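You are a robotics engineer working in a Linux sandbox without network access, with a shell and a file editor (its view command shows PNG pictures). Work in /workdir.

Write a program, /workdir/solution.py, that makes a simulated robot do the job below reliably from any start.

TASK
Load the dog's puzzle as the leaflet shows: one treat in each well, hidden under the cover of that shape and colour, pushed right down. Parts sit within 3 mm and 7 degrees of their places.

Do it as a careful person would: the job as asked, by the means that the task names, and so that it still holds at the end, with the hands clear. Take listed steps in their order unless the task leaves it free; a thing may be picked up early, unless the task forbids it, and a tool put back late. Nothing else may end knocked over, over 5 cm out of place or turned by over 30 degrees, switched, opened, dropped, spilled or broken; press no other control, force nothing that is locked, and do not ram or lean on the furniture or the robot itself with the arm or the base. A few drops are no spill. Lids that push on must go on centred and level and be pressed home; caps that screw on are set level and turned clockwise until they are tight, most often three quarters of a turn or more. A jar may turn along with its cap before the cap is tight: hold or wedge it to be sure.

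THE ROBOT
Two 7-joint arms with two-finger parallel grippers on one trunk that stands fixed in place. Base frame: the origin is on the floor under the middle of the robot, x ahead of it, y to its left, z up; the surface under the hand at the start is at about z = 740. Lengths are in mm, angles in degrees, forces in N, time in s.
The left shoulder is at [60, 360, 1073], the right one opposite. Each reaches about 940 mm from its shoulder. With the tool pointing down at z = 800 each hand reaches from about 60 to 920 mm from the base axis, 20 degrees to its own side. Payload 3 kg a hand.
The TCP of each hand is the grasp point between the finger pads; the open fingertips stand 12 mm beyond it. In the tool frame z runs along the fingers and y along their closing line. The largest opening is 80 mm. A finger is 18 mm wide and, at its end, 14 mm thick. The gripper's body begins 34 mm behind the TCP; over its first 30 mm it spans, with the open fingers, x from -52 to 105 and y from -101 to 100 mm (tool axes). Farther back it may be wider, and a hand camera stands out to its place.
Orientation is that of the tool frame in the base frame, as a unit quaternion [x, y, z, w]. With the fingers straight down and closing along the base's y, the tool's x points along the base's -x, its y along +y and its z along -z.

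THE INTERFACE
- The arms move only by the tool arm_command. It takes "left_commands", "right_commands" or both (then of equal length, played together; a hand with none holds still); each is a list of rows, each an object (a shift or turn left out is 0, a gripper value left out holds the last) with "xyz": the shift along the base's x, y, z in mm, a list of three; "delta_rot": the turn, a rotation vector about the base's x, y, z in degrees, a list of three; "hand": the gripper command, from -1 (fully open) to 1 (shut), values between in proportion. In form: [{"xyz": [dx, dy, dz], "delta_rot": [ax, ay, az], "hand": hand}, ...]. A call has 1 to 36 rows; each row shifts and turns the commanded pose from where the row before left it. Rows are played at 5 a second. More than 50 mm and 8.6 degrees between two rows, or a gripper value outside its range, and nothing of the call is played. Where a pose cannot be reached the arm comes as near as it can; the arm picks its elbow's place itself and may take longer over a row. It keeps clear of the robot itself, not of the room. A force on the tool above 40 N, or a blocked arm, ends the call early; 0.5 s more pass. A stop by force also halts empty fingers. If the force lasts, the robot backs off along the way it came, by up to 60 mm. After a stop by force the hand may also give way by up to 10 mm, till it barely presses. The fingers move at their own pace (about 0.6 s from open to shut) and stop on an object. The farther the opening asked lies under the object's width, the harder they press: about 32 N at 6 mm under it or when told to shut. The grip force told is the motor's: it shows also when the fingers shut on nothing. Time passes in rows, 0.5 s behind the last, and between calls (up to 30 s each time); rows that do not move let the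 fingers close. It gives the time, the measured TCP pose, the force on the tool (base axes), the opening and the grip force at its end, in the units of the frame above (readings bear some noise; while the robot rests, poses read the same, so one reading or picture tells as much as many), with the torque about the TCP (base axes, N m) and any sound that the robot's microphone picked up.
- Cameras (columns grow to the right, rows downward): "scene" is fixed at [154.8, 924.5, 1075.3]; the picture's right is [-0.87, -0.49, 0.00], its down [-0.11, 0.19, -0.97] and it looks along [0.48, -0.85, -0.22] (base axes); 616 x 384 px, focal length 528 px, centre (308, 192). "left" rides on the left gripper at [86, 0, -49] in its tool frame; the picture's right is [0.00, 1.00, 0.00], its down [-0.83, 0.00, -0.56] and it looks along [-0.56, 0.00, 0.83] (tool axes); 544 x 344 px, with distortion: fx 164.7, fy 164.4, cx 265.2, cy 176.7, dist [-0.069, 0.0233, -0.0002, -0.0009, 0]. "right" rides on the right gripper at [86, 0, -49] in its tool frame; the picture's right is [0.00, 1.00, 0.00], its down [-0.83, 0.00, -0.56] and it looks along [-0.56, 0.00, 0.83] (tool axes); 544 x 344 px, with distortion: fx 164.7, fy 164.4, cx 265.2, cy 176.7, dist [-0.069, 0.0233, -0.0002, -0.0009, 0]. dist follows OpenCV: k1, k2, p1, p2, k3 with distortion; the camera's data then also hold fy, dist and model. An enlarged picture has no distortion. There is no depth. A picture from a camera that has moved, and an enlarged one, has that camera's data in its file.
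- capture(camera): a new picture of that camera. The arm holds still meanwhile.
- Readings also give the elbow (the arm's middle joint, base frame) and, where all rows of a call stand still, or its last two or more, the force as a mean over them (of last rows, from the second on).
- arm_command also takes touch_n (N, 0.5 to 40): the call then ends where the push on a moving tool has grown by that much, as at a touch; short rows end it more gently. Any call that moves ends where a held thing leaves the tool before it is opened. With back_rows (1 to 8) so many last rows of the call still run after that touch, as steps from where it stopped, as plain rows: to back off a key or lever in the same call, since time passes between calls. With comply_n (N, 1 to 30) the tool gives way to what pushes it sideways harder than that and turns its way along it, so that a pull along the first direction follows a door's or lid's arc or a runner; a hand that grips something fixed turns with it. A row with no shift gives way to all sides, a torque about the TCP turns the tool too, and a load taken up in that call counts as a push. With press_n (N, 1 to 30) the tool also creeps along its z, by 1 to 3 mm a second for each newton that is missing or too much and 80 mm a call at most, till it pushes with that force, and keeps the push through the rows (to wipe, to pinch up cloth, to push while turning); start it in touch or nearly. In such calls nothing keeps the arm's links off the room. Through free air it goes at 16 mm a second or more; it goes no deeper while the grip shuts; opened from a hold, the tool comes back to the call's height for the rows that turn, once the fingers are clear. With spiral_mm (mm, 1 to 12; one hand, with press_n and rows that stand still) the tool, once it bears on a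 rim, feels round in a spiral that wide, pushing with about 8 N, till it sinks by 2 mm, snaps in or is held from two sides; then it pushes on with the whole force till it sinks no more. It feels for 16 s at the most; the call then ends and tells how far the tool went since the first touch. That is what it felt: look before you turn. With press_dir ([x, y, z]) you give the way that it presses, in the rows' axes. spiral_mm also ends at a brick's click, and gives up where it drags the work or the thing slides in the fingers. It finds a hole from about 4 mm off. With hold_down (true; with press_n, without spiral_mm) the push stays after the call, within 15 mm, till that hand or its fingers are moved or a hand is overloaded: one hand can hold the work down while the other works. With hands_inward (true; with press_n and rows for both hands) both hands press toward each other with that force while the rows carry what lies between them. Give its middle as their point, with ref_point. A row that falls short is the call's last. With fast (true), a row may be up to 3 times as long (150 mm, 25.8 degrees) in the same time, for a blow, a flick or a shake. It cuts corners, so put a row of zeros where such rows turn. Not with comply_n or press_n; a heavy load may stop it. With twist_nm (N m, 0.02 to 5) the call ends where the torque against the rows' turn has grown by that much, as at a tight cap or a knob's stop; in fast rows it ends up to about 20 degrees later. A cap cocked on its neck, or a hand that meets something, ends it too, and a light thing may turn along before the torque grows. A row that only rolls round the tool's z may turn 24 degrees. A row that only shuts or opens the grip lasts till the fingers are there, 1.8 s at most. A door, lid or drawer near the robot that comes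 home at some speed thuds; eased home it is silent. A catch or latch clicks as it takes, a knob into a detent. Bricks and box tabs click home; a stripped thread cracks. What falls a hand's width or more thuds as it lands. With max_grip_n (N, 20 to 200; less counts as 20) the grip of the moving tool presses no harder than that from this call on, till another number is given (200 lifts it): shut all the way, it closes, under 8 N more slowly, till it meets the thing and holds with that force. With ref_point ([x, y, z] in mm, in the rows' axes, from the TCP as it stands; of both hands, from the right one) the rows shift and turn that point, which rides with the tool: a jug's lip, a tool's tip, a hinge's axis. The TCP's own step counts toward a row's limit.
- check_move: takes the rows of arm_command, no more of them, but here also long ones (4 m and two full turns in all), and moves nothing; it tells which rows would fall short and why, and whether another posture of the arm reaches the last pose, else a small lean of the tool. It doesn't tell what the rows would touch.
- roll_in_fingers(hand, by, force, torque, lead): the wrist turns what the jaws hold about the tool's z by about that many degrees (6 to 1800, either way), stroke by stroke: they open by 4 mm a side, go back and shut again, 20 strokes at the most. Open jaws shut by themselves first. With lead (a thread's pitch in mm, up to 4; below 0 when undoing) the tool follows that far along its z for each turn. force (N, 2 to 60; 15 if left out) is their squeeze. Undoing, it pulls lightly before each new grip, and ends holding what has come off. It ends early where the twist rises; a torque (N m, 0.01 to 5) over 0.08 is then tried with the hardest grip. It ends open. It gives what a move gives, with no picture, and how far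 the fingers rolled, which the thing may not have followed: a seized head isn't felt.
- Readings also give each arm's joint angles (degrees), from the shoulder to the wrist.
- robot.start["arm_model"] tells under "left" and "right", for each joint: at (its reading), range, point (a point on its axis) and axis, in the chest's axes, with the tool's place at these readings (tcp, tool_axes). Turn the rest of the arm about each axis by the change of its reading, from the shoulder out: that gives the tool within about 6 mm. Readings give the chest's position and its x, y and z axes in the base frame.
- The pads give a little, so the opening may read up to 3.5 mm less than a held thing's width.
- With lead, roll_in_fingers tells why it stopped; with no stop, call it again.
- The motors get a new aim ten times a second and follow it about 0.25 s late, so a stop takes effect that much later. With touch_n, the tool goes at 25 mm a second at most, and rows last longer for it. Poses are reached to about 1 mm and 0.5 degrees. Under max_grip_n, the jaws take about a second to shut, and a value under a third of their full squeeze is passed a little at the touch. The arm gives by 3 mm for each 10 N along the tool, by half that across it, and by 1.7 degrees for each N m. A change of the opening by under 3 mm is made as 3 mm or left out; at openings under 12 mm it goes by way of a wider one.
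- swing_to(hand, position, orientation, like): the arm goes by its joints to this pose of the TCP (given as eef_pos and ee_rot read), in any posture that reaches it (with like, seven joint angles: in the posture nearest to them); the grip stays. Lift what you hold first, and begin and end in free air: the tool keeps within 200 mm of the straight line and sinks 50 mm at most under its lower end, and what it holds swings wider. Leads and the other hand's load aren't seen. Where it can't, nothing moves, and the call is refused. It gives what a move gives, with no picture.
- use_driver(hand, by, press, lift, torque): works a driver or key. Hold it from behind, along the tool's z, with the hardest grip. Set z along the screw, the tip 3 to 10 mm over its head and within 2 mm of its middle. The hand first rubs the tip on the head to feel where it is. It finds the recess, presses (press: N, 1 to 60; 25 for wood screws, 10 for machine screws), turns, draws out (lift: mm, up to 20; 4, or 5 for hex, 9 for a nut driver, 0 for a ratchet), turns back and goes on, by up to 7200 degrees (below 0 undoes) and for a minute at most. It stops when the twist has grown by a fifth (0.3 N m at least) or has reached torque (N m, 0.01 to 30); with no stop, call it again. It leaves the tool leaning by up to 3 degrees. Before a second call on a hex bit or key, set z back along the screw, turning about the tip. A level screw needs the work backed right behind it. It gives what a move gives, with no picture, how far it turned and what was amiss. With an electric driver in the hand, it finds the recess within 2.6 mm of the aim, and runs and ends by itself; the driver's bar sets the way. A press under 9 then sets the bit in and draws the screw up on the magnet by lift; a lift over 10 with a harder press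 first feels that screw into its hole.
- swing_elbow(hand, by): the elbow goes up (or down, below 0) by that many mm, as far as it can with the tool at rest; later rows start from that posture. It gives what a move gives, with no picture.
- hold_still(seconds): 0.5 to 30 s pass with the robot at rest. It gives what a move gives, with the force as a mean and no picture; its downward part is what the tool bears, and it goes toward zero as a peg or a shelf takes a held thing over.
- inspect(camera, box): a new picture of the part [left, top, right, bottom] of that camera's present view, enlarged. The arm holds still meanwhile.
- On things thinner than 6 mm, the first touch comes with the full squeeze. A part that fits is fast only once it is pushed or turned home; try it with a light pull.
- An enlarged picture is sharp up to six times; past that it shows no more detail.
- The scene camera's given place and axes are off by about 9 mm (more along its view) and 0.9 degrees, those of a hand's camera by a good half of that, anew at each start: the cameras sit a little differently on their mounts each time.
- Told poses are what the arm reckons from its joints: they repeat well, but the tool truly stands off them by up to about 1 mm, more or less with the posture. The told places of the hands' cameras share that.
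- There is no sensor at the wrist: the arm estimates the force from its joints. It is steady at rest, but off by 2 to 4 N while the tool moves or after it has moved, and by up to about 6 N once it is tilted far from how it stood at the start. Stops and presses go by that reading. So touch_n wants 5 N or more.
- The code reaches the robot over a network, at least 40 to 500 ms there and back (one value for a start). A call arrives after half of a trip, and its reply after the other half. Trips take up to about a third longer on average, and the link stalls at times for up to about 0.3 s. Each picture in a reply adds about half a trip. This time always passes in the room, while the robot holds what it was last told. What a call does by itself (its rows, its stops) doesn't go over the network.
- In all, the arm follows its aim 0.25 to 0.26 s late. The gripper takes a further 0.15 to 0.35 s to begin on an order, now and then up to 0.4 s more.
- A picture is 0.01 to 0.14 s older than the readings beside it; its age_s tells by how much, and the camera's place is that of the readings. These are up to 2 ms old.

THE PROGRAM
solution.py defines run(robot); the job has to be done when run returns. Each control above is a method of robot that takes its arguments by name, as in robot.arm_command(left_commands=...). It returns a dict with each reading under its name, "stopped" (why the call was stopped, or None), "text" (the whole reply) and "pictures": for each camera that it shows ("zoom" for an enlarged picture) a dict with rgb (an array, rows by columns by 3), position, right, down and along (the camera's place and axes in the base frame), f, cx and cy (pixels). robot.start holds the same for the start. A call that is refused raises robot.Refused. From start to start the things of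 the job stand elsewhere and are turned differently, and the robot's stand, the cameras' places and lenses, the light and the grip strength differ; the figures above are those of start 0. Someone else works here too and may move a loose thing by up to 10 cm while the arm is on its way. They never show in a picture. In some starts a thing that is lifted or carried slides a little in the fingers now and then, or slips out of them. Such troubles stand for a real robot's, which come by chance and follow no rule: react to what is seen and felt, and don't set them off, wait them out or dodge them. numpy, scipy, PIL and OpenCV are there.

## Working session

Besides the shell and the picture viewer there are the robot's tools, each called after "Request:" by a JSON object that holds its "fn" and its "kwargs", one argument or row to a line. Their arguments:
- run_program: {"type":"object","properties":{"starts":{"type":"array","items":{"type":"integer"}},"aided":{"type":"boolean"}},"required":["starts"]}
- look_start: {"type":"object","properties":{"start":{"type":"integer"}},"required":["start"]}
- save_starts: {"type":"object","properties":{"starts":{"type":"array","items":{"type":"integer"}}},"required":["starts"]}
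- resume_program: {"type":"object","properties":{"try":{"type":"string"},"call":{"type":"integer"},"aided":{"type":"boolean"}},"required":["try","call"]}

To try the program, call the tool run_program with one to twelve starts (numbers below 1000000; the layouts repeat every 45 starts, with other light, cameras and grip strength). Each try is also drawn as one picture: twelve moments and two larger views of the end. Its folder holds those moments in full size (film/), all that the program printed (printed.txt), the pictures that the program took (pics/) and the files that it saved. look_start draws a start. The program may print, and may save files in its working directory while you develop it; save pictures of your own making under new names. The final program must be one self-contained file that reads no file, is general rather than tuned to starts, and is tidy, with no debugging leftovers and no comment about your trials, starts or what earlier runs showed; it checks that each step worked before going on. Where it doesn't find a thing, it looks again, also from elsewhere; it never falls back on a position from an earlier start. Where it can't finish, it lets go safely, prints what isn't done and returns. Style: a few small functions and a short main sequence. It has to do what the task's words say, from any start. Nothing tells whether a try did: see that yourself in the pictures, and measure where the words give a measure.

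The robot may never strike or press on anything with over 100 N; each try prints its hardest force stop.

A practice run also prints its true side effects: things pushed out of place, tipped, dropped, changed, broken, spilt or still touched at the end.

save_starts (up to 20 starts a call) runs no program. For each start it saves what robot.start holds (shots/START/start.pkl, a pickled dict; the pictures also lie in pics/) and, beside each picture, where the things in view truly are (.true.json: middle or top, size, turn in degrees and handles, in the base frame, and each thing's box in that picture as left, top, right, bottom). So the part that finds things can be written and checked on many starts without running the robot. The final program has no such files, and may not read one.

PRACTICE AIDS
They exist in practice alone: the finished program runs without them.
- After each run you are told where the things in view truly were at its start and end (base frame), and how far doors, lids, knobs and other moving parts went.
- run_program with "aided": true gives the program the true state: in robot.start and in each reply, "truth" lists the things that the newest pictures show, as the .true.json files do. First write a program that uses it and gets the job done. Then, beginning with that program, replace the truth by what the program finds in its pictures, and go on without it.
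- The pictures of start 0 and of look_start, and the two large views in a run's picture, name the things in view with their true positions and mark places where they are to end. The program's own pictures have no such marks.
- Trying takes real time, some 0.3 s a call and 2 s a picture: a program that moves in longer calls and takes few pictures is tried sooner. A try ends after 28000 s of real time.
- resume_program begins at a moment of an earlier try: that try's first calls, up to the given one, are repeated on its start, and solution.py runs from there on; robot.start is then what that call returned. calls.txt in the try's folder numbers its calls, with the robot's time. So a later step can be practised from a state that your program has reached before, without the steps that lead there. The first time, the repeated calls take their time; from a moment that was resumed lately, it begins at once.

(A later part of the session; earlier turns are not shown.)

```bash
cd /workdir; ls runs/017_start1 | head -20; grep -n "t206\|206\." runs/017_start1/calls.txt | head; sed -n 100,112p runs/017_start1/calls.txt | cut -c1-400; for s in 5 14 9 30 34; do echo == $s; grep -n -B2 "SETBACK the .* arm did not" runs/017_start$s/log.txt | grep -v SETBACK | grep -v "^--" | cut -c1-170 | grep -v press_n | awk 'NR<=40'; done | grep -v " n4 "
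```

```text
calls.txt
film
film.png
log.txt
o001.jpg
o002.jpg
o003.jpg
o004.jpg
o011.jpg
o012.jpg
o013.jpg
o014.jpg
o015.jpg
o016.jpg
o017.jpg
o018.jpg
o019.jpg
o020.jpg
o021.jpg
o022.jpg
100 137.7 s arm_command
101 137.8 s inspect
102 139.9 s arm_command
103 142.6 s arm_command
104 143.6 s arm_command
105 145.2 s arm_command
106 145.2 s inspect
107 146.2 s swing_elbow
108 148.6 s arm_command
109 149.8 s arm_command
110 149.8 s inspect
111 151.7 s arm_command
112 154.4 s arm_command
== 5
496-   wide 112
497-  L t829 n35  [ 824.8  190.6 1049.7 -183.     0.1] gap 13.7 F [0.2, -1.2, 1.7] J [  13   61   -2   26    2   93 -171] 
502-   wide 113
503-  L t846 n35  [ 826.4  190.8 1049.4 -184.4   -0.5] gap 13.7 F [-0.1, -0.9, 2.6] J [  12   62    0   24    0   94 -172] 
== 14
== 9
== 30
== 34
765-  R t1547 n3  [609.  156.5 823.5 131.1   1.2] gap 40.4 F [0.7, -2.2, -1.3] J [ 40  55   5  70  -4  55 -87] 
```

```bash
cd /workdir; sed -n 755,768p runs/017_start34/log.txt | cut -c1-230; for s in 14 9 30; do echo == $s; grep -n "SETBACK\|^load\|set_down\|plan\|fallen" runs/017_start$s/log.txt | grep -v "arm did not" | cut -c1-200 | tail -n +11; done
```

```text
  R t1536 n4  [611.7 155.7 829.7 130.6   0.3] gap 40.4 F [0.4, -4.0, 0.0] J [ 39  55   5  70  -5  55 -85] 
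  R t1538 n6  [611.6 154.2 898.9 131.1  -0.4] gap 40.4 F [0.8, -2.5, -1.0] J [ 40  48   4  71  -4  61 -86] 
   fit line_up measure blue [611.7 154.2 887.9 131.1   0.4] d [-0.1 -0.   0.8  0.2  1.1] match 1.00 pic 181
   fit line_up measure_well blue [ 611.4  154.8  770.  -139.     0. ] d [-1.9  1.9 -0.   0.3  0. ] match 0.69 pic 181
   fit sits_right measure treat [ 609.6  156.7  779.  -138.7    0. ] d [-0.1  0.2  0.   0.3  0. ] match 1.00 pic 181
   sits treat 3.5 True
lower (array([609.8, 156.6, 799.1, 131.1,   1.1]), np.float64(798.4))
  R t1541 n9  [609.3 156.6 813.2 131.1   1.1] gap 40.4 F [0.5, -3.9, -1.4] J [ 40  56   5  70  -3  54 -87] 
  R t1544 n12 {'touch_n': 6} [609.9 157.5 808.3 131.1   1.1] gap 40.4 F [1.3, -3.8, -0.5] J [ 40  57   5  70  -4  53 -87] stopped in row 7 (right hand): the force on the tool changed by as much as was asked; the commanded pose now
  R t1546 n6 {'press_n': 10, 'press_dir': [0, 0, -1]} [610.9 157.1 807.7 131.1   1.5] gap 40.4 F [-0.2, -6.2, 9.5] J [ 40  57   5  70  -3  53 -87] 
  R t1547 n3  [609.  156.5 823.5 131.1   1.2] gap 40.4 F [0.7, -2.2, -1.3] J [ 40  55   5  70  -4  55 -87] 
SETBACK the right arm did not get where it was sent pic 181
recover blue
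set_down [430.  315.  759.2 100.7   0.6]
== 14
145:load ('red', 'red')
146: plan red [ 690.9 -167.5  759.     1.5    0. ] right (90, 0, 0, 0) goal [463.1 168.  789.    5.9   0. ] cost 9.4
172:load ('blue', 'blue')
173: plan blue [849.4 -82.  759.   43.4   0. ] right (0, 20, 0, 0) goal [697.  39. 759.  30.   0.] cost 23.0
180:SETBACK the blue cover is not where it was pic 48
206:load ('blue', 'blue')
207: plan blue [796.8 -74.2 759.1  47.9   0. ] right (0, 10, 0, 0) goal [540.1 223.7 789.   35.9   0. ] cost 11.4
245:   fallen blue [535. 222. 789.   0.   0.] -> [541.  224.2 788.9 127.3   2. ] match 0.62 pics [60, 61, 62, 63]
260:load ('blue', 'blue')
261: plan blue [541.  224.2 788.9 127.3   2. ] left (180, 0, 0, 0) goal [540.1 223.7 789.  125.9   0. ] cost 14.2
284:load ('yellow', 'yellow')
285: plan yellow [518.9 -45.  759.   28.2   0. ] left (240, 0, 0, 0) goal [617.  279.3 789.   35.9   0. ] cost 9.1
309:load ('purple', 'purple')
310: plan purple [654.3 -66.5 759.  -46.8   0. ] left (270, 0, 0, 0) goal [629.9 188.1 789.   35.9   0. ] cost 9.0
345:   fallen purple [631. 186. 789.   0.   0.] -> [629.5 187.5 788.9  37.2   3.3] match 0.70 pics [76, 77, 78, 79]
364:load ('purple', 'purple')
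365: plan purple [629.5 187.5 788.9  37.2   3.3] left (180, 0, 0, 0) goal [629.9 188.1 789.   35.9   0. ] cost 12.9
373:SETBACK the purple cover slipped out of the fingers pic 84
384:   fallen purple [628. 183. 789.   0.   0.] -> [622.5 181.  795.7  30.2  66.4] match 0.62 pics [86, 87, 88, 89]
399:load ('purple', 'purple')
400: plan purple [622.5 181.  795.7  30.2  66.4] left (180, 35, 0, 4) goal [601.   3. 759.  30.   0.] cost 28.5
406:set_down [601.   3. 759.  30.   0.]
414:load ('purple', 'purple')
415: plan purple [601.   3. 759.  30.   0.] right (90, 0, 0, 0) goal [629.9 188.1 789.   35.9   0. ] cost 9.7
427:SETBACK the purple cover slipped out of the fingers pic 95
442:   fallen purple [664.  96. 759.   0.   0.] -> [653.3 102.6 760.6  25.4  92.1] match 0.50 pics [97, 98, 99, 100]
468:load ('treat', 'purple')
473: plan treat [639.5 193.  779.   32.7   0. ] left (180, 0, 0, 0) goal [629.9 188.1 779.   35.9   0. ] cost 4.3
494:load ('purple', 'purple')
495: plan purple [653.3 102.6 760.6  25.4  92.1] left (180, 90, 0, 4) goal [601.    3.  759.8 123.4  90. ] cost 44.6
501:set_down [601.    3.  759.8 123.4  90. ]
509:load ('purple', 'purple')
510: plan purple [601.    3.  759.8 123.4  90. ] left (180, 35, 0, 4) goal [601.   3. 759.  30.   0.] cost 30.8
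518:set_down [601.   3. 759.  30.   0.]
526:load ('purple', 'purple')
527: plan purple [601.   3. 759.  30.   0.] right (90, 0, 0, 0) goal [629.9 188.1 789.   35.9   0. ] cost 9.7
563:SETBACK the treat is no longer in the middle of the purple well pic 120
565:set_down [412.   15.  759.    0.6   0. ]
593:load ('treat', 'purple')
594: plan treat [633.5 191.6 779.   35.5   0. ] left (180, 0, 0, 0) goal [629.9 188.1 779.   35.9   0. ] cost 4.2
614:SETBACK the treat is not squarely in the purple well pic 130
634:load ('treat', 'purple')
635: plan treat [630.  188.  779.   35.9   0. ] left (180, 0, 0, 0) goal [629.9 188.1 779.   35.9   0. ] cost 4.2
655:SETBACK the treat is not squarely in the purple well pic 140
675:load ('treat', 'purple')
676: plan treat [630.  187.5 779.   35.9   0. ] left (180, 0, 0, 0) goal [629.9 188.1 779.   35.9   0. ] cost 4.2
696:SETBACK the treat is not squarely in the purple well pic 150
716:load ('treat', 'purple')
717: plan treat [628.8 188.5 779.   36.1   0. ] left (180, 0, 0, 0) goal [629.9 188.1 779.   35.9   0. ] cost 4.2
737:SETBACK the treat is not squarely in the purple well pic 160
757:load ('treat', 'purple')
758: plan treat [630.  187.6 779.   36.1   0. ] left (180, 0, 0, 0) goal [629.9 188.1 779.   35.9   0. ] cost 4.2
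778:load ('purple', 'purple')
779: plan purple [412.   15.  759.    0.6   0. ] right (90, 0, 0, 0) goal [629.9 188.1 789.   35.9   0. ] cost 10.0
819:SETBACK the purple cover does not go into its well pic 175
821:set_down [412.   15.  759.    0.5   0. ]
841:   fallen purple [412.   3. 759.   0.   0.] -> [ 410.8   12.   759.6 -178.   178.3] match 0.57 pics [177, 178, 179, 180]
867:load ('treat', 'purple')
872: plan treat [631.6 191.5 779.   35.8   0. ] left (180, 0, 0, 0) goal [629.9 188.1 779.   35.9   0. ] cost 4.2
892:load ('purple', 'purple')
893: plan purple [ 410.8   12.   759.6 -178.   178.3] right (0, -145, 0, 4) goal [ 577.  -159.   759.8  123.4   90. ] cost 55.6
900:set_down [ 577.  -159.   759.8  123.4   90. ]
908:load ('purple', 'purple')
909: plan purple [ 577.  -159.   759.8  123.4   90. ] right (0, -60, 0, 4) goal [ 577. -159.  759.   60.    0.] cost 30.7
917:set_down [ 577. -159.  759.   60.    0.]
925:load ('purple', 'purple')
926: plan purple [ 577. -159.  759.   60.    0.] left (180, 0, 0, 0) goal [629.9 188.1 789.   35.9   0. ] cost 9.9
963:   fallen purple [628. 183. 789.   0.   0.] -> [630.2 187.7 789.   35.6   5.4] match 0.68 pics [200, 201, 202, 203]
978:load ('purple', 'purple')
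979: plan purple [630.2 187.7 789.   35.6   5.4] right (0, 10, 0, 0) goal [629.9 188.1 789.   35.9   0. ] cost 11.0
1015:   fallen purple [628. 183. 789.   0.   0.] -> [629.6 187.4 789.3  36.6   3.7] match 0.66 pics [210, 211, 212, 213]
1030:load ('purple', 'purple')
1031: plan purple [629.6 187.4 789.3  36.6   3.7] left (0, 0, 0, 0) goal [629.9 188.1 789.   35.9   0. ] cost 13.6
1053:load ('green', 'green')
1054: plan green [390.8 -81.1 759.1  54.8   0. ] right (0, 0, 0, 0) goal [546.  126.7 789.   35.9   0. ] cost 8.5
1094:   fallen green [544. 129. 789.   0.   0.] -> [546.6 127.3 789.1  36.2   1.8] match 0.71 pics [223, 224, 225, 226]
1109:load ('green', 'green')
1110: plan green [546.6 127.3 789.1  36.2   1.8] left (270, 0, 0, 0) goal [546.  126.7 789.   35.9   0. ] cost 11.2
== 9
150:load ('red', 'red')
151: plan red [739.5 -58.4 759.    3.8   0. ] right (120, 0, 0, 0) goal [480.4 310.  789.   -4.7   0. ] cost 10.9
163:SETBACK the red cover slipped out of the fingers pic 49
179:   fallen red [742. -60. 759.   0.   0.] -> [739.8 -61.2 758.9  52.4   1.2] match 0.81 pics [51, 52, 53, 54]
199:load ('red', 'red')
200: plan red [739.8 -61.2 758.9  52.4   1.2] right (60, 0, 0, 0) goal [480.4 310.  789.   55.3   0. ] cost 13.9
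237:   fallen red [472. 306. 789.   0.   0.] -> [481.7 310.5 788.8  83.6   1.1] match 0.78 pics [62, 63, 64, 65]
252:load ('red', 'red')
253: plan red [481.7 310.5 788.8  83.6   1.1] left (240, -10, 0, 0) goal [480.4 310.  789.  115.3   0. ] cost 14.3
275:load ('blue', 'blue')
276: plan blue [859.6  53.1 759.   53.4   0. ] left (270, 20, 0, 8) goal [508.   0. 759.  60.   0.] cost 25.5
284:set_down [508.   0. 759.  60.   0.]
292:load ('blue', 'blue')
293: plan blue [508.   0. 759.  60.   0.] left (180, 0, 0, 0) goal [575.1 302.2 789.   85.3   0. ] cost 8.8
328:   fallen blue [565. 303. 789.   0.   0.] -> [575.7 301.8 789.1  -3.6   0.5] match 0.92 pics [77, 78, 79, 80]
347:load ('blue', 'blue')
348: plan blue [575.7 301.8 789.1  -3.6   0.5] left (0, 0, 0, 0) goal [575.1 302.2 789.   -4.7   0. ] cost 14.1
370:load ('yellow', 'yellow')
371: plan yellow [641.2  86.  759.   18.8   0. ] left (300, 0, 0, 0) goal [669.8 294.4 789.   -4.7   0. ] cost 8.9
406:   fallen yellow [664. 297. 789.   0.   0.] -> [670.7 293.  788.8  -5.1   2.1] match 0.87 pics [91, 92, 93, 94]
425:load ('yellow', 'yellow')
426: plan yellow [670.7 293.  788.8  -5.1   2.1] left (0, 0, 0, 0) goal [669.8 294.4 789.   -4.7   0. ] cost 14.8
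459:   fallen yellow [664. 297. 789.   0.   0.] -> [670.7 292.9 788.8  -4.7   1.6] match 0.89 pics [102, 103, 104, 105]
478:load ('yellow', 'yellow')
479: plan yellow [670.7 292.9 788.8  -4.7   1.6] left (240, 0, 0, 0) goal [669.8 294.4 789.   -4.7   0. ] cost 15.1
512:   fallen yellow [664. 297. 789.   0.   0.] -> [670.7 294.3 788.8  -4.6   1.5] match 0.88 pics [113, 114, 115, 116]
531:load ('yellow', 'yellow')
532: plan yellow [670.7 294.3 788.8  -4.6   1.5] left (60, 0, 0, 0) goal [669.8 294.4 789.   -4.7   0. ] cost 16.3
565:   fallen yellow [664. 297. 789.   0.   0.] -> [670.5 292.9 788.9  55.1   1.4] match 0.89 pics [124, 125, 126, 127]
584:load ('yellow', 'yellow')
585: plan yellow [670.5 292.9 788.9  55.1   1.4] left (120, 0, 0, 0) goal [669.8 294.4 789.   55.3   0. ] cost 19.0
619:   fallen yellow [664. 297. 789.   0.   0.] -> [671.2 293.6 788.9  55.5   1.7] match 0.86 pics [135, 136, 137, 138]
638:load ('yellow', 'yellow')
639: plan yellow [671.2 293.6 788.9  55.5   1.7] left (240, 0, 0, 0) goal [669.8 294.4 789.   55.3   0. ] cost 26.6
672:   fallen yellow [664. 297. 789.   0.   0.] -> [670.9 293.6 788.8  -4.2   1.5] match 0.88 pics [146, 147, 148, 149]
691:load ('yellow', 'yellow')
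692: plan yellow [670.9 293.6 788.8  -4.2   1.5] left (0, 0, 0, 0) goal [669.8 294.4 789.   -4.7   0. ] cost 26.7
725:   fallen yellow [664. 297. 789.   0.   0.] -> [671.  293.6 788.8  -4.2   1.5] match 0.84 pics [157, 158, 159, 160]
744:load ('yellow', 'yellow')
745: plan yellow [671.  293.6 788.8  -4.2   1.5] left (240, 0, 0, 0) goal [669.8 294.4 789.   -4.7   0. ] cost 27.0
778:   fallen yellow [664. 297. 789.   0.   0.] -> [671.  294.  788.8  -4.8   1.9] match 0.90 pics [168, 169, 170, 171]
797:load ('yellow', 'yellow')
798: plan yellow [671.  294.  788.8  -4.8   1.9] left (60, 0, 0, 0) goal [669.8 294.4 789.   -4.7   0. ] cost 28.5
805:SETBACK the yellow cover slipped out of the fingers pic 176
817:   fallen yellow [664. 297. 789.   0.   0.] -> [670.2 293.7 788.9  -6.3   1.7] match 0.89 pics [178, 179, 180, 181]
836:load ('yellow', 'yellow')
837: plan yellow [670.2 293.7 788.9  -6.3   1.7] left (60, 0, 0, 0) goal [669.8 294.4 789.   -4.7   0. ] cost 28.4
870:   fallen yellow [664. 297. 789.   0.   0.] -> [670.7 293.1 788.9  -4.9   1.8] match 0.87 pics [189, 190, 191, 192]
889:load ('yellow', 'yellow')
890: plan yellow [670.7 293.1 788.9  -4.9   1.8] left (180, 0, 0, 0) goal [669.8 294.4 789.   -4.7   0. ] cost 31.0
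924:   fallen yellow [664. 297. 789.   0.   0.] -> [671.2 293.8 789.   -4.6   1.9] match 0.87 pics [200, 201, 202, 203]
943:load ('yellow', 'yellow')
944: plan yellow [671.2 293.8 789.   -4.6   1.9] NONE
945: plan drag left [622.8 259.2 816.1 300.    0. ] [622.8 189.2 816.1 300.    0. ] cost 58.6
951:SETBACK the yellow cover could not be gripped where it was and has been drawn aside pic 208
961:   fallen yellow [670. 294. 789.   0.   0.] -> [671.2 284.4 796.4 -35.5  69.4] match 0.68 pics [210, 211, 212, 213]
980:load ('yellow', 'yellow')
981: plan yellow [671.2 284.4 796.4 -35.5  69.4] NONE
982: plan drag left [637.9 251.  829.6 300.    0. ] [637.9 181.  829.6 300.    0. ] cost 49.1
988:SETBACK the yellow cover could not be gripped where it was and has been drawn aside pic 218
998:   fallen yellow [670. 228. 789.   0.   0.] -> [ 666.8  237.5  789.6 -120.3  179.6] match 0.78 pics [220, 221, 222, 223]
1024:load ('treat', 'yellow')
1030: plan treat [672.3 306.9 779.   -7.    0. ] left (270, 0, 0, 0) goal [669.8 294.4 779.   -4.7   0. ] cost 3.7
1051:SETBACK the treat is not squarely in the yellow well pic 237
1072:load ('treat', 'yellow')
1073: plan treat [669.8 295.5 779.    1.6   0. ] left (270, 0, 0, 0) goal [669.8 294.4 779.   -4.7   0. ] cost 3.7
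1093:load ('yellow', 'yellow')
1094: plan yellow [ 666.8  237.5  789.6 -120.3  179.6] NONE
1095: plan drag left [626.2 213.9 816.6 300.    0. ] [626.2 143.9 816.6 300.    0. ] cost 43.8
1102:SETBACK the yellow cover could not be gripped where it was and has been drawn aside pic 247
1112:   fallen yellow [667. 183. 789.   0.   0.] -> [ 666.9  175.   789.5 -138.1  179.7] match 0.96 pics [249, 250, 251, 252]
1134:load ('yellow', 'yellow')
1135: plan yellow [ 666.9  175.   789.5 -138.1  179.7] NONE
1136: plan drag left [707.7 198.5 816.5 300.    0. ] [672.7 137.8 816.5 300.    0. ] cost 26.0
1142:SETBACK the yellow cover could not be gripped where it was and has been drawn aside pic 258
== 30
139: plan treat [621.  239.  779.   21.3   0. ] left (270, 0, 0, 0) goal [637.3 195.2 779.    7.5   0. ] cost 3.8
159:load ('treat', 'green')
160: plan treat [557.6 501.4 753.   33.6   0. ] left (270, 0, 0, 0) goal [534.2 181.1 779.    7.5   0. ] cost 4.4
180:load ('red', 'red')
181: plan red [704.1 -56.5 759.    2.4   0. ] left (300, 0, 0, 0) goal [480.8 256.7 789.    7.5   0. ] cost 9.4
205:load ('blue', 'blue')
206: plan blue [908.3  91.7 759.    6.2   0. ] NONE
207: plan drag left [890.1  45.8 788.6 170.  -45. ] [829.4  10.8 788.6 170.  -45. ] cost 79.5
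214:SETBACK the blue cover could not be gripped where it was and has been drawn aside pic 57
225:   fallen blue [559. 261. 789.   0.   0.] -> [559. 261. 789. -90.  90.] match 0.00 pics [59, 60, 61, 62]
229:   fallen blue [844.  57. 759.   0.   0.] -> [847.7  60.3 759.8  95.2   0.2] match 1.00 pics [64]
247:load ('blue', 'blue')
248: plan blue [847.7  60.3 759.8  95.2   0.2] left (270, 20, 0, 0) goal [514. -12. 759.   0.   0.] cost 30.4
254:set_down [514. -12. 759.   0.   0.]
262:load ('blue', 'blue')
263: plan blue [514. -12. 759.   0.   0.] left (270, 0, 0, 0) goal [575.  269.2 789.    7.5   0. ] cost 8.6
289:load ('yellow', 'yellow')
290: plan yellow [565.4  42.5 759.1  -4.1   0. ] left (300, 0, 0, 0) goal [669.2 281.6 789.    7.5   0. ] cost 9.0
325:   fallen yellow [664. 282. 789.   0.   0.] -> [669.2 282.1 788.8   8.2   0.5] match 0.98 pics [77, 78, 79, 80]
340:load ('yellow', 'yellow')
341: plan yellow [669.2 282.1 788.8   8.2   0.5] left (240, 0, 0, 0) goal [669.2 281.6 789.    7.5   0. ] cost 14.6
374:   fallen yellow [664. 282. 789.   0.   0.] -> [669.3 281.4 788.9   7.    0.5] match 0.94 pics [87, 88, 89, 90]
389:load ('yellow', 'yellow')
390: plan yellow [669.3 281.4 788.9   7.    0.5] left (0, 0, 0, 0) goal [669.2 281.6 789.    7.5   0. ] cost 14.7
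423:   fallen yellow [661. 279. 789.   0.   0.] -> [669.1 280.9 788.8   7.6   0.2] match 0.97 pics [97, 98, 99, 100]
438:load ('yellow', 'yellow')
439: plan yellow [669.1 280.9 788.8   7.6   0.2] left (180, 0, 0, 0) goal [669.2 281.6 789.    7.5   0. ] cost 17.2
461:load ('purple', 'purple')
462: plan purple [679.5  41.3 759.  -57.2   0. ] left (270, 0, 0, 0) goal [637.3 195.2 789.    7.5   0. ] cost 8.9
498:   fallen purple [631. 192. 789.   0.   0.] -> [636.7 195.2 789.    6.5   0.8] match 0.99 pics [110, 111, 112, 113]
513:load ('purple', 'purple')
514: plan purple [636.7 195.2 789.    6.5   0.8] left (0, 10, 0, 0) goal [637.3 195.2 789.    7.5   0. ] cost 11.5
526:SETBACK the treat is no longer in the middle of the purple well pic 118
528:set_down [514.  -12.  759.4 -83.5   0.8]
555:load ('treat', 'purple')
556: plan treat [631.5 192.5 779.   11.8   0. ] left (0, 0, 0, 0) goal [637.3 195.2 779.    7.5   0. ] cost 4.0
576:load ('purple', 'purple')
577: plan purple [514.  -12.  759.4 -83.5   0.8] left (0, 0, 0, 0) goal [637.3 195.2 789.    7.5   0. ] cost 10.1
612:   fallen purple [631. 189. 789.   0.   0.] -> [637.7 195.4 789.1   5.3   0.3] match 0.97 pics [134, 135, 136, 137]
627:load ('purple', 'purple')
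628: plan purple [637.7 195.4 789.1   5.3   0.3] right (0, 10, 0, 0) goal [637.3 195.2 789.    7.5   0. ] cost 12.4
664:   fallen purple [631. 189. 789.   0.   0.] -> [638.1 195.8 789.1   6.7   0.5] match 0.99 pics [144, 145, 146, 147]
679:load ('purple', 'purple')
680: plan purple [638.1 195.8 789.1   6.7   0.5] right (180, -10, 0, 0) goal [637.3 195.2 789.    7.5   0. ] cost 16.1
717:   fallen purple [631. 192. 789.   0.   0.] -> [637.5 195.5 788.9   7.5   0.6] match 0.98 pics [154, 155, 156, 157]
732:load ('purple', 'purple')
733: plan purple [637.5 195.5 788.9   7.5   0.6] left (180, 10, 0, 0) goal [637.3 195.2 789.    7.5   0. ] cost 13.4
755:load ('green', 'green')
756: plan green [543.9 -81.5 759.1 -50.3   0. ] left (0, 0, 0, 0) goal [534.2 181.1 789.    7.5   0. ] cost 8.8
```

```bash
cd /workdir; sed -n 593,660p runs/017_start14/log.txt | cut -c1-200; echo; sed -n 462,556p runs/017_start30/log.txt | cut -c1-200 | grep -v "wide"
```

```text
load ('treat', 'purple')
 plan treat [633.5 191.6 779.   35.5   0. ] left (180, 0, 0, 0) goal [629.9 188.1 779.   35.9   0. ] cost 4.2
  L t886 n21  [ 632.4  192.   859.9 -144.5   -0.1] gap 57.7 F [0.8, 1.2, 0.4] J [  -9   28   26  116  -19   39 -115] 
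  L t888 n1  [ 632.3  192.   860.  -144.5   -0.1] gap 37.7 F [0.8, 1.3, 0.5] J [  -9   28   26  117  -19   39 -115] 
   fit remeasure measure treat [633.5 191.6 779.   35.5   0. ] d [-1.2 -2.3  0.5  0.2  0. ] match 1.00 pic 127
  L t889 n4  [ 633.3  189.2  838.3 -144.5   -0.1] gap 37.7 F [-1.0, 0.3, 0.4] J [  -8   31   24  116  -21   37 -114] 
  L t892 n8 {'touch_n': 9} [ 631.9  188.7  793.2 -144.5    0.2] gap 37.7 F [0.1, 1.7, 0.5] J [  -6   36   22  115  -24   33 -112] 
   fit remeasure measure treat [632.3 189.3 779.4  35.7   0. ] d [ 0.5  0.   0.8 -0.1  0. ] match 1.00 pic 128
  L t895 n3 {'max_grip_n': 20} [ 631.9  188.7  793.3 -144.     0.2] gap 16.8 F [-0.1, 1.4, 0.7] J [  -6   36   22  115  -24   33 -112] 
  L t896 n4  [ 631.4  189.8  829.4 -144.     0.2] gap 16.8 F [0.6, 1.1, 0.4] J [  -8   32   24  116  -21   36 -113] 
  L t898 n5  [ 630.1  187.4  860.6 -144.     0. ] gap 16.8 F [-0.1, 1.8, -0.1] J [  -9   28   26  117  -19   39 -114] 
   fit line_up measure treat [630.1 187.4 847.8  36.    0.3] d [3.4 1.2 1.8 0.1 1.8] match 0.73 pic 129
   fit line_up measure_well purple [629.9 188.1 770.   35.9   0. ] d [ 0.6 -0.8  0.5 -0.   0. ] match 0.99 pic 129
lower (array([ 626.9,  185.8,  790.3, -144.2,   -1.9]), 792.5)
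  L t900 n7  [ 627.   186.   804.  -144.3   -2.1] gap 16.8 F [-0.3, 0.4, 0.7] J [  -5   34   21  117  -26   32 -109] 
  L t903 n10 {'touch_n': 6} [ 626.9  185.8  793.6 -144.4   -2.2] gap 16.8 F [-0.7, 1.1, 4.0] J [  -4   35   20  117  -27   31 -108] 
  L t904 n1  [ 626.5  186.1  792.7 -144.2   -1.9] gap 30.7 F [0.2, 1.1, 1.9] J [  -4   36   21  116  -26   32 -109] 
  L t906 n5  [ 626.5  185.8  860.7 -144.2   -1.9] gap 30.7 F [-0.7, 1.7, 0.4] J [  -8   27   25  118  -22   38 -112] 
   fit is_loaded measure_well purple [629.9 188.1 770.   35.9   0. ] d [ 0.6 -0.9  0.5 -0.   0. ] match 0.99 pic 130
   fit sits_right measure treat [630.6 187.1 779.5  35.9   0. ] d [-1.8 -1.   0.  -0.4 -0. ] match 1.00 pic 130
   sits treat 1.8 False
SETBACK the treat is not squarely in the purple well pic 130
recover treat
find_parts 
  L t914 n29  [ 469.1  331.2 1049.8   -0.2    0.1] gap 30.7 F [0.1, 0.3, 0.7] J [ -8 -23  12 146   5  57   0] 
   wide 131
   standing treat [634. 186. 779.   0.   0.] -> [630.  188.  779.   35.9   0. ] match 1.00 pic 132
review 
  L t918 n13  [564.  190.6 950.1 -43.7  -0.3] gap 30.7 F [0.7, 2.4, 0.7] J [  2   7  17 129  -3  44 -23] 
   fit is_loaded measure_well blue [540.1 223.7 770.   35.9   0. ] d [ 0.3 -0.4  0.   0.1  0. ] match 0.94 pic 133
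   fit sits_right measure blue [540.4 223.3 789.   35.9   0. ] d [-0.2 -0.6  0.   0.1  0. ] match 0.75 pic 133
   sits blue 5 True
   fit is_loaded measure_well red [463.1 168.  770.   35.9   0. ] d [ 0.1  0.6 -0.   0.   0. ] match 0.96 pic 134
   fit sits_right measure red [463.1 168.6 789.   35.9   0. ] d [ 0.1 -0.5 -0.   0.  -0. ] match 1.00 pic 134
   sits red 5 True
   fit is_loaded measure_well green [546.  126.7 770.   35.9   0. ] d [-0.2  0.2  0.4 -0.   0. ] match 1.00 pic 135
   fit sits_right measure treat [545.8 126.9 779.4  35.9   0. ] d [-0.6  0.4 -0.  -0.9  0. ] match 0.91 pic 135
   sits treat 2.4 True
   fit is_loaded measure_well yellow [617.  279.3 770.   35.9   0. ] d [-0.2 -0.3  0.1  0.   0. ] match 1.00 pic 136
   fit sits_right measure yellow [616.9 279.1 789.1  35.9   0. ] d [ 0.6 -0.6 -0.   0.2  0. ] match 1.00 pic 136
   sits yellow 5 True
load ('treat', 'purple')
 plan treat [630.  188.  779.   35.9   0. ] left (180, 0, 0, 0) goal [629.9 188.1 779.   35.9   0. ] cost 4.2
  L t925 n21  [ 630.   187.5  859.8 -143.9    0.2] gap 30.7 F [1.4, 1.0, 0.7] J [  -5   27   22  117  -16   39 -116] 
  L t926 n1  [ 630.   187.5  859.9 -143.9    0.2] gap 37.7 F [1.2, 1.0, 0.7] J [  -5   27   22  117  -16   39 -116] 
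   fit remeasure measure treat [630.  188.  779.   35.9   0. ] d [-1.1 -1.3  0.9 -0.1  0. ] match 1.00 pic 137
  L t928 n4  [ 629.2  187.1  838.  -144.4   -0.3] gap 37.7 F [0.0, 2.3, 0.3] J [  -4   30   21  117  -18   36 -115] 
  L t930 n8 {'touch_n': 9} [ 629.2  186.5  792.6 -144.     0.2] gap 37.7 F [0.4, 0.7, 0.5] J [  -2   36   19  116  -20   32 -113] 
   fit remeasure measure treat [628.9 186.7 779.9  35.8   0. ] d [ 0.2 -0.4  0.2 -0.2  0. ] match 1.00 pic 138
  L t933 n3 {'max_grip_n': 20} [ 628.8  186.4  792.9 -143.9    0.2] gap 16.8 F [-0.2, 1.5, 1.2] J [  -2   36   19  116  -20   32 -113] 
  L t935 n4  [ 629.3  185.9  830.  -143.9    0.2] gap 16.8 F [-0.2, 1.1, -1.5] J [  -4   31   21  116  -18   36 -115] 
  L t936 n5  [ 629.5  188.4  860.1 -144.4    0. ] gap 16.8 F [-0.3, 1.5, 0.4] J [  -6   27   23  117  -17   38 -117] 
   fit line_up measure treat [629.5 188.4 847.2  35.6   0.1] d [ 2.7  0.7  2.1 -0.1  2.1] match 0.83 pic 139
   fit line_up measure_well purple [629.9 188.1 770.   35.9   0. ] d [ 0.6 -0.8  0.4 -0.   0. ] match 0.99 pic 139
lower (array([ 627.5,  186.3,  790.2, -144.1,   -2.2]), 792.5)
  L t938 n7  [ 627.4  186.1  804.1 -143.9   -2.2] gap 16.8 F [0.0, 2.3, 1.0] J [  -2   33   18  117  -23   31 -110] 
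  L t941 n10 {'touch_n': 6} [ 627.6  185.9  793.2 -143.9   -2.2] gap 16.8 F [0.4, 2.2, 3.9] J [  -1   35   18  117  -24   30 -110] 
  L t942 n1  [ 627.6  185.5  792.4 -144.5   -2.2] gap 30.7 F [-1.5, 0.2, 3.4] J [  -1   35   18  117  -24   30 -110] 
  L t944 n5  [ 627.4  186.3  860.5 -144.4   -2.1] gap 30.7 F [-0.6, 1.7, -0.1] J [  -4   27   22  118  -19   38 -114] 
   fit is_loaded measure_well purple [629.9 188.1 770.   35.9   0. ] d [ 0.3 -0.9  0.5 -0.   0. ] match 0.99 pic 140
   fit sits_right measure treat [630.2 187.2 779.5  35.9   0. ] d [-1.6 -1.6  0.  -0.   0. ] match 1.00 pic 140
   sits treat 1.8 False
SETBACK the treat is not squarely in the purple well pic 140
recover treat
find_parts 
  L t952 n29  [ 470.   328.6 1050.1   -0.     0.1] gap 30.7 F [0.9, 0.6, 0.8] J [-19 -24  22 145  11  58  -4] 
   wide 141
   standing treat [631. 186. 779.   0.   0.] -> [630.  187.5 779.   35.9   0. ] match 1.00 pic 142

 plan purple [679.5  41.3 759.  -57.2   0. ] left (270, 0, 0, 0) goal [637.3 195.2 789.    7.5   0. ] cost 8.9
  L t635 n10  [ 679.2   40.9  860.8 -147.4   -0.1] gap 14.0 F [1.3, 1.4, 2.4] J [  17   41   12   92  -11   49 -114] 
  L t636 n1  [ 679.2   40.9  860.9 -147.4   -0.1] gap 60.5 F [1.2, 1.3, 2.4] J [  17   41   12   92  -11   49 -114] 
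   fit remeasure measure purple [679.5  41.3 759.  -57.2   0. ] d [ 2.1  1.8 -0.5  0.2  0.1] match 0.97 pic 106
  L t638 n5  [ 681.4   43.2  813.6 -146.8    0. ] gap 60.5 F [0.1, 2.5, 0.5] J [  18   46   10   90  -10   45 -114] 
  L t640 n8 {'touch_n': 9} [ 681.3   43.2  770.3 -146.8   -0.1] gap 60.5 F [-0.4, 3.1, 1.1] J [  19   51   10   89  -11   41 -113] 
   fit remeasure measure purple [681.5  43.1 758.6 -57.    0.1] d [-0.4 -0.5 -0.8  0.1 -0. ] match 1.00 pic 107
  L t642 n3 {'touch_n': 9} [ 680.8   42.6  768.3 -146.8   -0.1] gap 60.5 F [1.0, 2.1, 2.0] J [  19   51   10   89  -12   41 -113] 
  L t644 n3 {'max_grip_n': 20} [ 680.8   42.6  768.3 -147.4   -0.1] gap 39.8 F [-0.1, 1.4, 1.7] J [  19   51   10   89  -12   41 -114] 
  L t645 n5  [ 681.3   43.1  830.6 -147.4   -0.1] gap 39.8 F [1.5, -0.2, -1.3] J [  17   44   11   91  -11   46 -114] 
  L t649 n15  [636.7 195.4 898.9 -82.5  -0.1] gap 39.8 F [2.9, 0.8, -0.6] J [ 18  22  -2 116   1  42 -67] 
   fit line_up measure purple [636.7 195.4 887.9   7.5   0.1] d [ 0.9 -0.1  1.2 -0.1  0.7] match 1.00 pic 108
   fit line_up measure_well purple [637.3 195.2 770.    7.5   0. ] d [0.1 0.7 0.2 0.1 0. ] match 1.00 pic 108
   fit sits_right measure treat [637.3 195.9 779.2   7.6   0. ] d [-0.5  1.2 -0.1 -2.4  0. ] match 0.97 pic 108
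   sits treat 3.5 True
lower (array([636.4, 196.2, 799. , -82.4,   0.7]), np.float64(798.3))
  L t651 n9  [636.6 196.  812.9 -81.9   1. ] gap 39.8 F [-0.7, 1.3, 1.3] J [ 17  31  -1 116   3  32 -68] 
  L t654 n12 {'touch_n': 6} [636.8 196.2 798.5 -82.5   0.6] gap 39.8 F [1.3, 2.0, 4.2] J [ 17  33  -1 116   2  31 -68] 
  L t655 n1  [636.3 195.8 798.4 -82.5   0.6] gap 53.8 F [0.9, 2.6, 3.8] J [ 17  33  -1 116   2  31 -68] 
  L t656 n4  [636.4 195.7 833.  -82.5   0.6] gap 53.8 F [0.0, 2.5, -0.1] J [ 17  29  -1 116   2  34 -68] 
push_home 
  L t659 n1  [636.3 195.7 832.9 -82.5   1. ] gap 12.9 F [-0.3, 2.0, 1.9] J [ 17  29  -1 117   2  34 -68] 
  L t660 n7 {'touch_n': 7} [637.9 196.1 820.7 -82.5   0.3] gap 13.3 F [-0.5, 2.8, 6.2] J [ 18  31  -3 116   3  33 -69] 
  L t662 n6 {'press_n': 14, 'press_dir': [0, 0, -1]} [638.4 195.9 820.7 -82.5   0.2] gap 13.3 F [-2.1, 4.0, 15.0] J [ 18  31  -3 116   3  33 -69] 
  L t664 n4  [637.2 196.  853.2 -82.5   0.3] gap 12.9 F [-0.1, 0.8, 0.4] J [ 18  27  -3 117   2  36 -68] 
SETBACK the left arm did not get where it was sent pic 108
recover purple
  L t665 n3  [637.6 195.8 860.3 -82.5   0.1] gap 12.9 F [-1.2, 1.4, -0.4] J [ 18  26  -2 116   2  38 -68] 
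find_parts 
  L t670 n20  [ 469.3  330.1 1049.7   -0.5    0.3] gap 12.9 F [-1.9, 1.0, 0.6] J [  8 -23  -4 146  -2  57   5] 
  L t679 n36  [ 710.1  176.2  865.6 -191.    -0.2] gap 12.9 F [-0.2, -0.2, -0.2] J [  17   36   -2   98    1   46 -176] 
  L t680 n1  [ 710.1  176.2  865.7 -191.    -0.2] gap 79.6 F [-0.3, -0.1, -0.2] J [  17   36   -2   98    1   46 -176] 
  L t685 n17  [ 654.4  268.9  865.  -106.6    0.1] gap 79.6 F [1.2, 2.4, 0.7] J [  26   27  -18  116   13   39 -106] 
  L t690 n17  [554.2 214.6 865.3 -16.2  -0. ] gap 79.6 F [1.3, 0.8, 1.1] J [ 54  18 -36 134  19  33 -13] 
  L t696 n17  [602.3 117.  865.3  68.6   0.2] gap 79.6 F [0.9, 0.6, 0.3] J [ 49  27 -25 118  18  38  81] 
   fallen purple [631. 192. 789.   0.   0.] -> [636.7 195.2 789.    6.5   0.8] match 0.99 pics [110, 111, 112, 113]
review 
  L t709 n21  [579.6 228.7 949.9 -39.3  -0. ] gap 79.6 F [0.7, 2.0, 1.8] J [ 14   7   0 129   0  44 -25] 
   fit is_loaded measure_well blue [575.  269.2 770.    7.5   0. ] d [ 1.3  0.  -0.  -0.3  0. ] match 0.96 pic 114
   fit sits_right measure blue [576.4 269.2 789.    7.2   0. ] d [ 0.2 -0.6 -0.   0.4  0. ] match 0.96 pic 114
   sits blue 5 True
   fit is_loaded measure_well red [480.8 256.7 770.    7.5   0. ] d [ 0.2  0.2 -0.1  0.   0. ] match 0.98 pic 115
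   fit sits_right measure red [481.  256.9 788.9   7.5   0. ] d [-0.5 -0.2  0.   0.   0. ] match 0.67 pic 115
   sits red 5 True
   fit is_loaded measure_well green [534.2 181.1 770.    7.5   0. ] d [-0.7 -0.3  0.3 -0.1  0. ] match 1.00 pic 116
   fit sits_right measure treat [533.5 180.7 779.3   7.5   0. ] d [-1.1  1.6 -0.1 -0.1  0. ] match 0.72 pic 116
   sits treat 2.4 True
   fit is_loaded measure_well yellow [669.2 281.6 770.    7.5   0. ] d [-0.4 -0.6  0.  -0.1  0. ] match 0.96 pic 117
   fit sits_right measure yellow [668.9 281.  789.    7.5   0. ] d [ 1.2 -0.3  0.   0.2  0. ] match 1.00 pic 117
   sits yellow 5 True
load ('purple', 'purple')
 plan purple [636.7 195.2 789.    6.5   0.8] left (0, 10, 0, 0) goal [637.3 195.2 789.    7.5   0. ] cost 11.5
  L t713 n13  [637.2 196.  860.5   6.4   9.9] gap 79.6 F [3.8, -1.1, 1.0] J [ 21  24  -5 123  -5  24  28] 
  L t715 n1  [637.8 195.4 860.7   6.4   9.9] gap 53.8 F [1.9, -1.5, 0.4] J [ 21  24  -5 123  -5  24  28] 
  L t716 n4  [635.9 195.4 844.8   6.5   9.5] gap 53.8 F [0.9, 0.0, 2.9] J [ 20  26  -4 123  -4  22  27] 
  L t719 n8 {'touch_n': 9} [637.5 194.6 799.7   6.4   9.2] gap 53.8 F [-0.2, 1.0, 2.3] J [ 21  32  -4 121  -5  18  28] 
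  L t721 n3 {'max_grip_n': 20} [637.4 195.  799.7   6.6   9.2] gap 43.7 F [0.1, 0.4, 0.6] J [ 21  32  -4 121  -5  18  28] 
  L t722 n4  [637.8 194.5 829.1   6.6   9.2] gap 44.1 F [0.9, 2.2, 0.1] J [ 21  28  -4 122  -5  22  28] 
  L t724 n6  [637.  195.1 899.4   7.5  10. ] gap 44.1 F [-2.2, 1.0, 0.5] J [ 21  19  -5 123  -5  28  28] 
   fit line_up measure purple [637.  195.1 888.4   7.5   0.2] d [ 0.5 -0.2  0.3  0.3  0.2] match 1.00 pic 118
   fit line_up measure_well purple [637.3 195.2 770.    7.5   0. ] d [-0.2  0.3  0.4 -0.1  0. ] match 1.00 pic 118
   fit sits_right measure treat [637.1 195.5 779.4   7.5   0. ] d [-4.  -0.9 -0.1  4.5  0. ] match 0.99 pic 118
   sits treat 3.5 False
SETBACK the treat is no longer in the middle of the purple well pic 118
recover treat
set_down [514.  -12.  759.4 -83.5   0.8]
  L t729 n20  [514.1 -11.7 815.1 -83.6   9.8] gap 44.1 F [-0.4, 1.5, -1.0] J [ 18  30  20 124  -7  21 -43] 
lower (array([514.2, -11.6, 770.1, -83.8,   9.5]), np.float64(766.1))
  L t730 n6  [514.  -11.1 784.1 -84.1   9.7] gap 44.1 F [-0.7, 0.2, 2.7] J [ 19  34  18 123  -8  18 -43] 
  L t734 n15 {'touch_n': 6} [514.9 -12.3 769.4 -84.1   9.3] gap 44.1 F [-0.8, 1.3, 5.7] J [ 20  37  17 121  -9  17 -42] stopped in row 14 (left hand): the force on the tool changed by as much as was a
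  L t735 n1  [514.9 -12.3 769.4 -84.1   9.3] gap 58.1 F [0.6, 0.2, 1.6] J [ 20  37  17 121  -9  17 -42] 
  L t737 n5  [514.4 -12.1 849.7 -84.    9.3] gap 58.1 F [0.4, 1.5, 2.1] J [ 16  26  22 124  -6  26 -44] 
  L t738 n3  [515.1 -12.6 859.9 -84.    9.3] gap 58.1 F [0.2, -0.2, -0.3] J [ 16  25  22 124  -5  27 -44] 
find_parts 
  L t744 n22  [ 469.7  330.5 1049.7    0.3   -0.1] gap 58.1 F [1.3, -1.6, 0.9] J [ -9 -23  13 145   6  57  -1] 
   standing treat [1075. -720.  753.    0.    0.] -> [1067.  -719.5  753.   126.8    0. ] match 0.36 pic 120
   standing treat [634. 192. 779.   0.   0.] -> [631.5 192.5 779.   11.8   0. ] match 1.00 pic 121
review 
  L t748 n12  [580.4 229.  950.3 -39.3   0.1] gap 58.1 F [0.0, 2.7, 1.5] J [ -2   8  16 129  -3  44 -23] 
   fit is_loaded measure_well blue [575.  269.2 770.    7.5   0. ] d [ 0.4 -0.3 -0.  -0.3  0. ] match 1.00 pic 122
   fit sits_right measure blue [575.4 268.9 789.    7.2   0. ] d [ 0.2 -0.5 -0.   0.4  0. ] match 0.87 pic 122
   sits blue 5 True
   fit is_loaded measure_well red [480.8 256.7 770.    7.5   0. ] d [ 0.1  0.3 -0.1  0.   0. ] match 0.98 pic 123
   fit sits_right measure red [480.9 257.  788.9   7.5   0. ] d [-0.5 -0.3  0.   0.  -0. ] match 0.62 pic 123
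   sits red 5 True
   fit is_loaded measure_well green [534.2 181.1 770.    7.5   0. ] d [-0.4  0.1  0.3 -0.   0. ] match 1.00 pic 124
   fit sits_right measure treat [533.8 181.2 779.3   7.5   0. ] d [-1.1  1.6 -0.  -0.3  0. ] match 0.76 pic 124
   sits treat 2.4 True
   fit is_loaded measure_well yellow [669.2 281.6 770.    7.5   0. ] d [-0.5 -0.5  0.1 -0.1  0. ] match 0.98 pic 125
   fit sits_right measure yellow [668.7 281.2 789.1   7.5   0. ] d [ 1.2 -0.3  0.   0.1  0. ] match 1.00 pic 125
   sits yellow 5 True
load ('treat', 'purple')
 plan treat [631.5 192.5 779.   11.8   0. ] left (0, 0, 0, 0) goal [637.3 195.2 779.    7.5   0. ] cost 4.0
```

```bash
cd /workdir; for s in 5 9 30 34 14; do echo == $s; awk '/^load/{l=$0} /plan (red|blue|yellow|purple|green)/{p=$0; sub(/.*\] (left|right)/,"",p); sub(/goal.*/,"",p)} /fit line_up measure_well/{w=1; next} /fit sits_right measure treat/{ if(w){ s=$0; sub(/.*\] d /,"",s); print l, p, s} } {w=0}' runs/017_start$s/log.txt; done
```

```text
== 5
load ('red', 'red')  (90, 0, 0, 0)  [-0.2  1.1 -0.   0.4  0. ] match 0.96 pic 54
load ('red', 'red')  (120, 0, 0, 0)  [ 0.7  0.9 -0.   0.2  0. ] match 0.90 pic 94
load ('blue', 'blue')  (0, 10, 0, 0)  [ 0.9  1.7 -0.  -0.2  0. ] match 1.00 pic 97
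load ('blue', 'blue')  (180, 0, 0, 0)  [ 0.1  1.  -0.   0.  -0. ] match 1.00 pic 108
load ('yellow', 'yellow')  (300, 0, 0, 0)  [-1.5 -0.6 -0.   0.4  0. ] match 0.97 pic 111
load ('yellow', 'yellow')  (0, 0, 0, 0)  [-1.1 -0.  -0.   0.4  0. ] match 1.00 pic 124
load ('yellow', 'yellow')  (240, 0, 0, 0)  [-1.7 -0.6 -0.   1.7  0. ] match 0.80 pic 135
load ('yellow', 'yellow')  (60, 0, 0, 0)  [-1.2  0.1 -0.  -0.9  0. ] match 0.90 pic 146
load ('yellow', 'yellow')  (120, 0, 0, 0)  [-1.4 -0.   0.   0.1  0. ] match 0.96 pic 157
load ('yellow', 'yellow')  (240, 0, 0, 0)  [-1.5 -0.6 -0.   0.1  0. ] match 0.94 pic 168
load ('yellow', 'yellow')  (0, 0, 0, 0)  [-1.1  0.3 -0.   0.1  0. ] match 1.00 pic 179
load ('yellow', 'yellow')  (180, 0, 0, 0)  [-1.6 -0.4 -0.   1.5  0. ] match 0.84 pic 190
== 9
load ('red', 'red')  (60, 0, 0, 0)  [-0.5  1.2 -0.   0.2  0. ] match 0.99 pic 60
load ('red', 'red')  (240, -10, 0, 0)  [ 0.6  0.6 -0.   1.   0. ] match 0.90 pic 70
load ('blue', 'blue')  (180, 0, 0, 0)  [ 0.4  0.5 -0.   1.   0. ] match 0.99 pic 75
load ('blue', 'blue')  (0, 0, 0, 0)  [ 1.   1.2 -0.   0.4  0. ] match 1.00 pic 86
load ('yellow', 'yellow')  (300, 0, 0, 0)  [-2.1 -0.4 -0.   1.6  0. ] match 0.93 pic 89
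load ('yellow', 'yellow')  (0, 0, 0, 0)  [-1.9  0.2  0.   0.5  0. ] match 1.00 pic 100
load ('yellow', 'yellow')  (240, 0, 0, 0)  [-2.4 -0.5 -0.   2.7  0. ] match 0.90 pic 111
load ('yellow', 'yellow')  (60, 0, 0, 0)  [-2.   0.2 -0.   0.4  0. ] match 0.99 pic 122
load ('yellow', 'yellow')  (120, 0, 0, 0)  [-2.7  0.2 -0.   0.1  0. ] match 0.80 pic 133
load ('yellow', 'yellow')  (240, 0, 0, 0)  [-2.2 -0.5 -0.   1.3  0. ] match 0.94 pic 144
load ('yellow', 'yellow')  (0, 0, 0, 0)  [-2.1  0.3 -0.   0.8  0. ] match 1.00 pic 155
load ('yellow', 'yellow')  (240, 0, 0, 0)  [-2.5 -0.6 -0.   2.4  0. ] match 0.93 pic 166
load ('yellow', 'yellow')  (60, 0, 0, 0)  [-2.   0.2 -0.   1.5  0. ] match 0.94 pic 187
load ('yellow', 'yellow')  (180, 0, 0, 0)  [-2.6  0.1  0.  -0.2  0. ] match 1.00 pic 198
== 30
load ('red', 'red')  (300, 0, 0, 0)  [ 0.3  1.1 -0.1  0.6  0. ] match 0.85 pic 57
load ('blue', 'blue')  (270, 0, 0, 0)  [-0.2  1.4 -0.  -1.2  0. ] match 1.00 pic 72
load ('yellow', 'yellow')  (300, 0, 0, 0)  [-0.   2.  -0.1 -1.6  0. ] match 0.93 pic 75
load ('yellow', 'yellow')  (240, 0, 0, 0)  [-0.1  1.6 -0.   0.1  0. ] match 0.86 pic 85
load ('yellow', 'yellow')  (0, 0, 0, 0)  [ 0.2  2.4 -0.1  0.8  0. ] match 0.97 pic 95
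load ('yellow', 'yellow')  (180, 0, 0, 0)  [-0.3  2.2 -0.   0.3  0. ] match 0.79 pic 105
load ('purple', 'purple')  (270, 0, 0, 0)  [-0.5  1.2 -0.1 -2.4  0. ] match 0.97 pic 108
load ('purple', 'purple')  (0, 10, 0, 0)  [-4.  -0.9 -0.1  4.5  0. ] match 0.99 pic 118
load ('purple', 'purple')  (0, 0, 0, 0)  [-0.1 -0.1 -0.1 -1.   0. ] match 0.96 pic 132
load ('purple', 'purple')  (0, 10, 0, 0)  [-0.2 -0.3 -0.1  0.3  0. ] match 1.00 pic 142
load ('purple', 'purple')  (180, -10, 0, 0)  [-1.4 -0.4 -0.   0.2  0. ] match 1.00 pic 152
load ('purple', 'purple')  (180, 10, 0, 0)  [-1.4 -0.5 -0.  -0.3  0. ] match 0.99 pic 162
load ('green', 'green')  (0, 0, 0, 0)  [-0.5  2.1 -0.1 -0.6  0. ] match 0.94 pic 165
== 34
load ('red', 'red')  (210, 0, 0, 0)  [-1.1  0.6 -0.  -0.2  0. ] match 0.94 pic 95
load ('red', 'red')  (300, 0, 0, 0)  [-0.8  0.7 -0.1 -1.3  0. ] match 0.82 pic 105
load ('red', 'red')  (180, 0, 0, 0)  [-1.5  0.6 -0.   3.   0. ] match 0.97 pic 115
load ('red', 'red')  (330, 0, 0, 0)  [-0.8  2.3 -0.   0.   0. ] match 0.94 pic 125
load ('red', 'red')  (240, 0, 0, 0)  [-2.2  1.1 -0.   0.5  0. ] match 0.91 pic 135
load ('red', 'red')  (300, 0, 0, 0)  [-1.3  2.7 -0.1  1.1  0. ] match 0.82 pic 145
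load ('red', 'red')  (0, 0, 0, 0)  [-0.5  1.4 -0.1  0.1  0.1] match 0.80 pic 155
load ('blue', 'blue')  (0, 0, 0, 0)  [-1.2  1.3  0.  -0.2  0. ] match 1.00 pic 161
load ('blue', 'blue')  (0, 0, 0, 0)  [-1.2  2.3 -0.   0.6  0. ] match 1.00 pic 171
load ('blue', 'blue')  (0, 0, 0, 0)  [-0.1  0.2  0.   0.3  0. ] match 1.00 pic 181
load ('blue', 'blue')  (180, 0, 0, 0)  [-1.6  2.2  0.   0.2  0. ] match 1.00 pic 204
load ('blue', 'blue')  (270, 0, 0, 0)  [-1.5  2.5 -0.  -0.5  0. ] match 1.00 pic 214
load ('yellow', 'yellow')  (300, 0, 0, 0)  [-1.6  1.6 -0.   0.1  0. ] match 0.93 pic 217
load ('purple', 'purple')  (270, 0, 0, 0)  [-1.7  1.6 -0.   0.9  0. ] match 1.00 pic 220
load ('purple', 'purple')  (90, 0, 0, 0)  [-1.1  0.6 -0.  -1.3  0. ] match 0.93 pic 230
load ('green', 'green')  (0, 0, 0, 0)  [-1.8  1.2 -0.1 -1.3  0. ] match 0.74 pic 233
== 14
load ('red', 'red')  (90, 0, 0, 0)  [-0.8  1.3 -0.  -2.   0. ] match 0.88 pic 46
load ('blue', 'blue')  (0, 10, 0, 0)  [ 0.4  1.2 -0.  -0.5  0. ] match 1.00 pic 58
load ('blue', 'blue')  (180, 0, 0, 0)  [ 0.1  0.1 -0.  -0.2  0. ] match 1.00 pic 68
load ('yellow', 'yellow')  (240, 0, 0, 0)  [-0.9  0.4  0.   0.2  0. ] match 1.00 pic 71
load ('purple', 'purple')  (270, 0, 0, 0)  [ 0.2  0.1 -0.1 -1.4  0. ] match 0.93 pic 74
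load ('purple', 'purple')  (90, 0, 0, 0)  [-0.8  0.1 -0.1  0.5  0. ] match 0.94 pic 118
load ('purple', 'purple')  (90, 0, 0, 0)  [ 0.4  1.6 -0.   0.4  0. ] match 0.97 pic 119
load ('purple', 'purple')  (90, 0, 0, 0)  [ 1.9  3.3 -0.  -0.3  0. ] match 0.97 pic 120
load ('purple', 'purple')  (90, 0, 0, 0)  [-1.2  0.6 -0.   0.1  0. ] match 0.99 pic 173
load ('purple', 'purple')  (90, 0, 0, 0)  [-1.1  1.7 -0.1  0.3  0. ] match 0.89 pic 174
load ('purple', 'purple')  (90, 0, 0, 0)  [-1.3  3.1 -0.   0.5  0. ] match 0.96 pic 175
load ('purple', 'purple')  (180, 0, 0, 0)  [-1.3 -1.4 -0.   0.1  0. ] match 0.97 pic 198
load ('purple', 'purple')  (0, 10, 0, 0)  [-0.1 -0.3 -0.1  0.1  0. ] match 1.00 pic 208
load ('purple', 'purple')  (0, 0, 0, 0)  [-0.2 -0.4 -0.1  1.4  0. ] match 1.00 pic 218
load ('green', 'green')  (0, 0, 0, 0)  [-0.4  1.2 -0.1  0.5  0. ] match 0.88 pic 221
load ('green', 'green')  (270, 0, 0, 0)  [-0.5  0.5 -0.1 -0.8  0. ] match 0.78 pic 231
```

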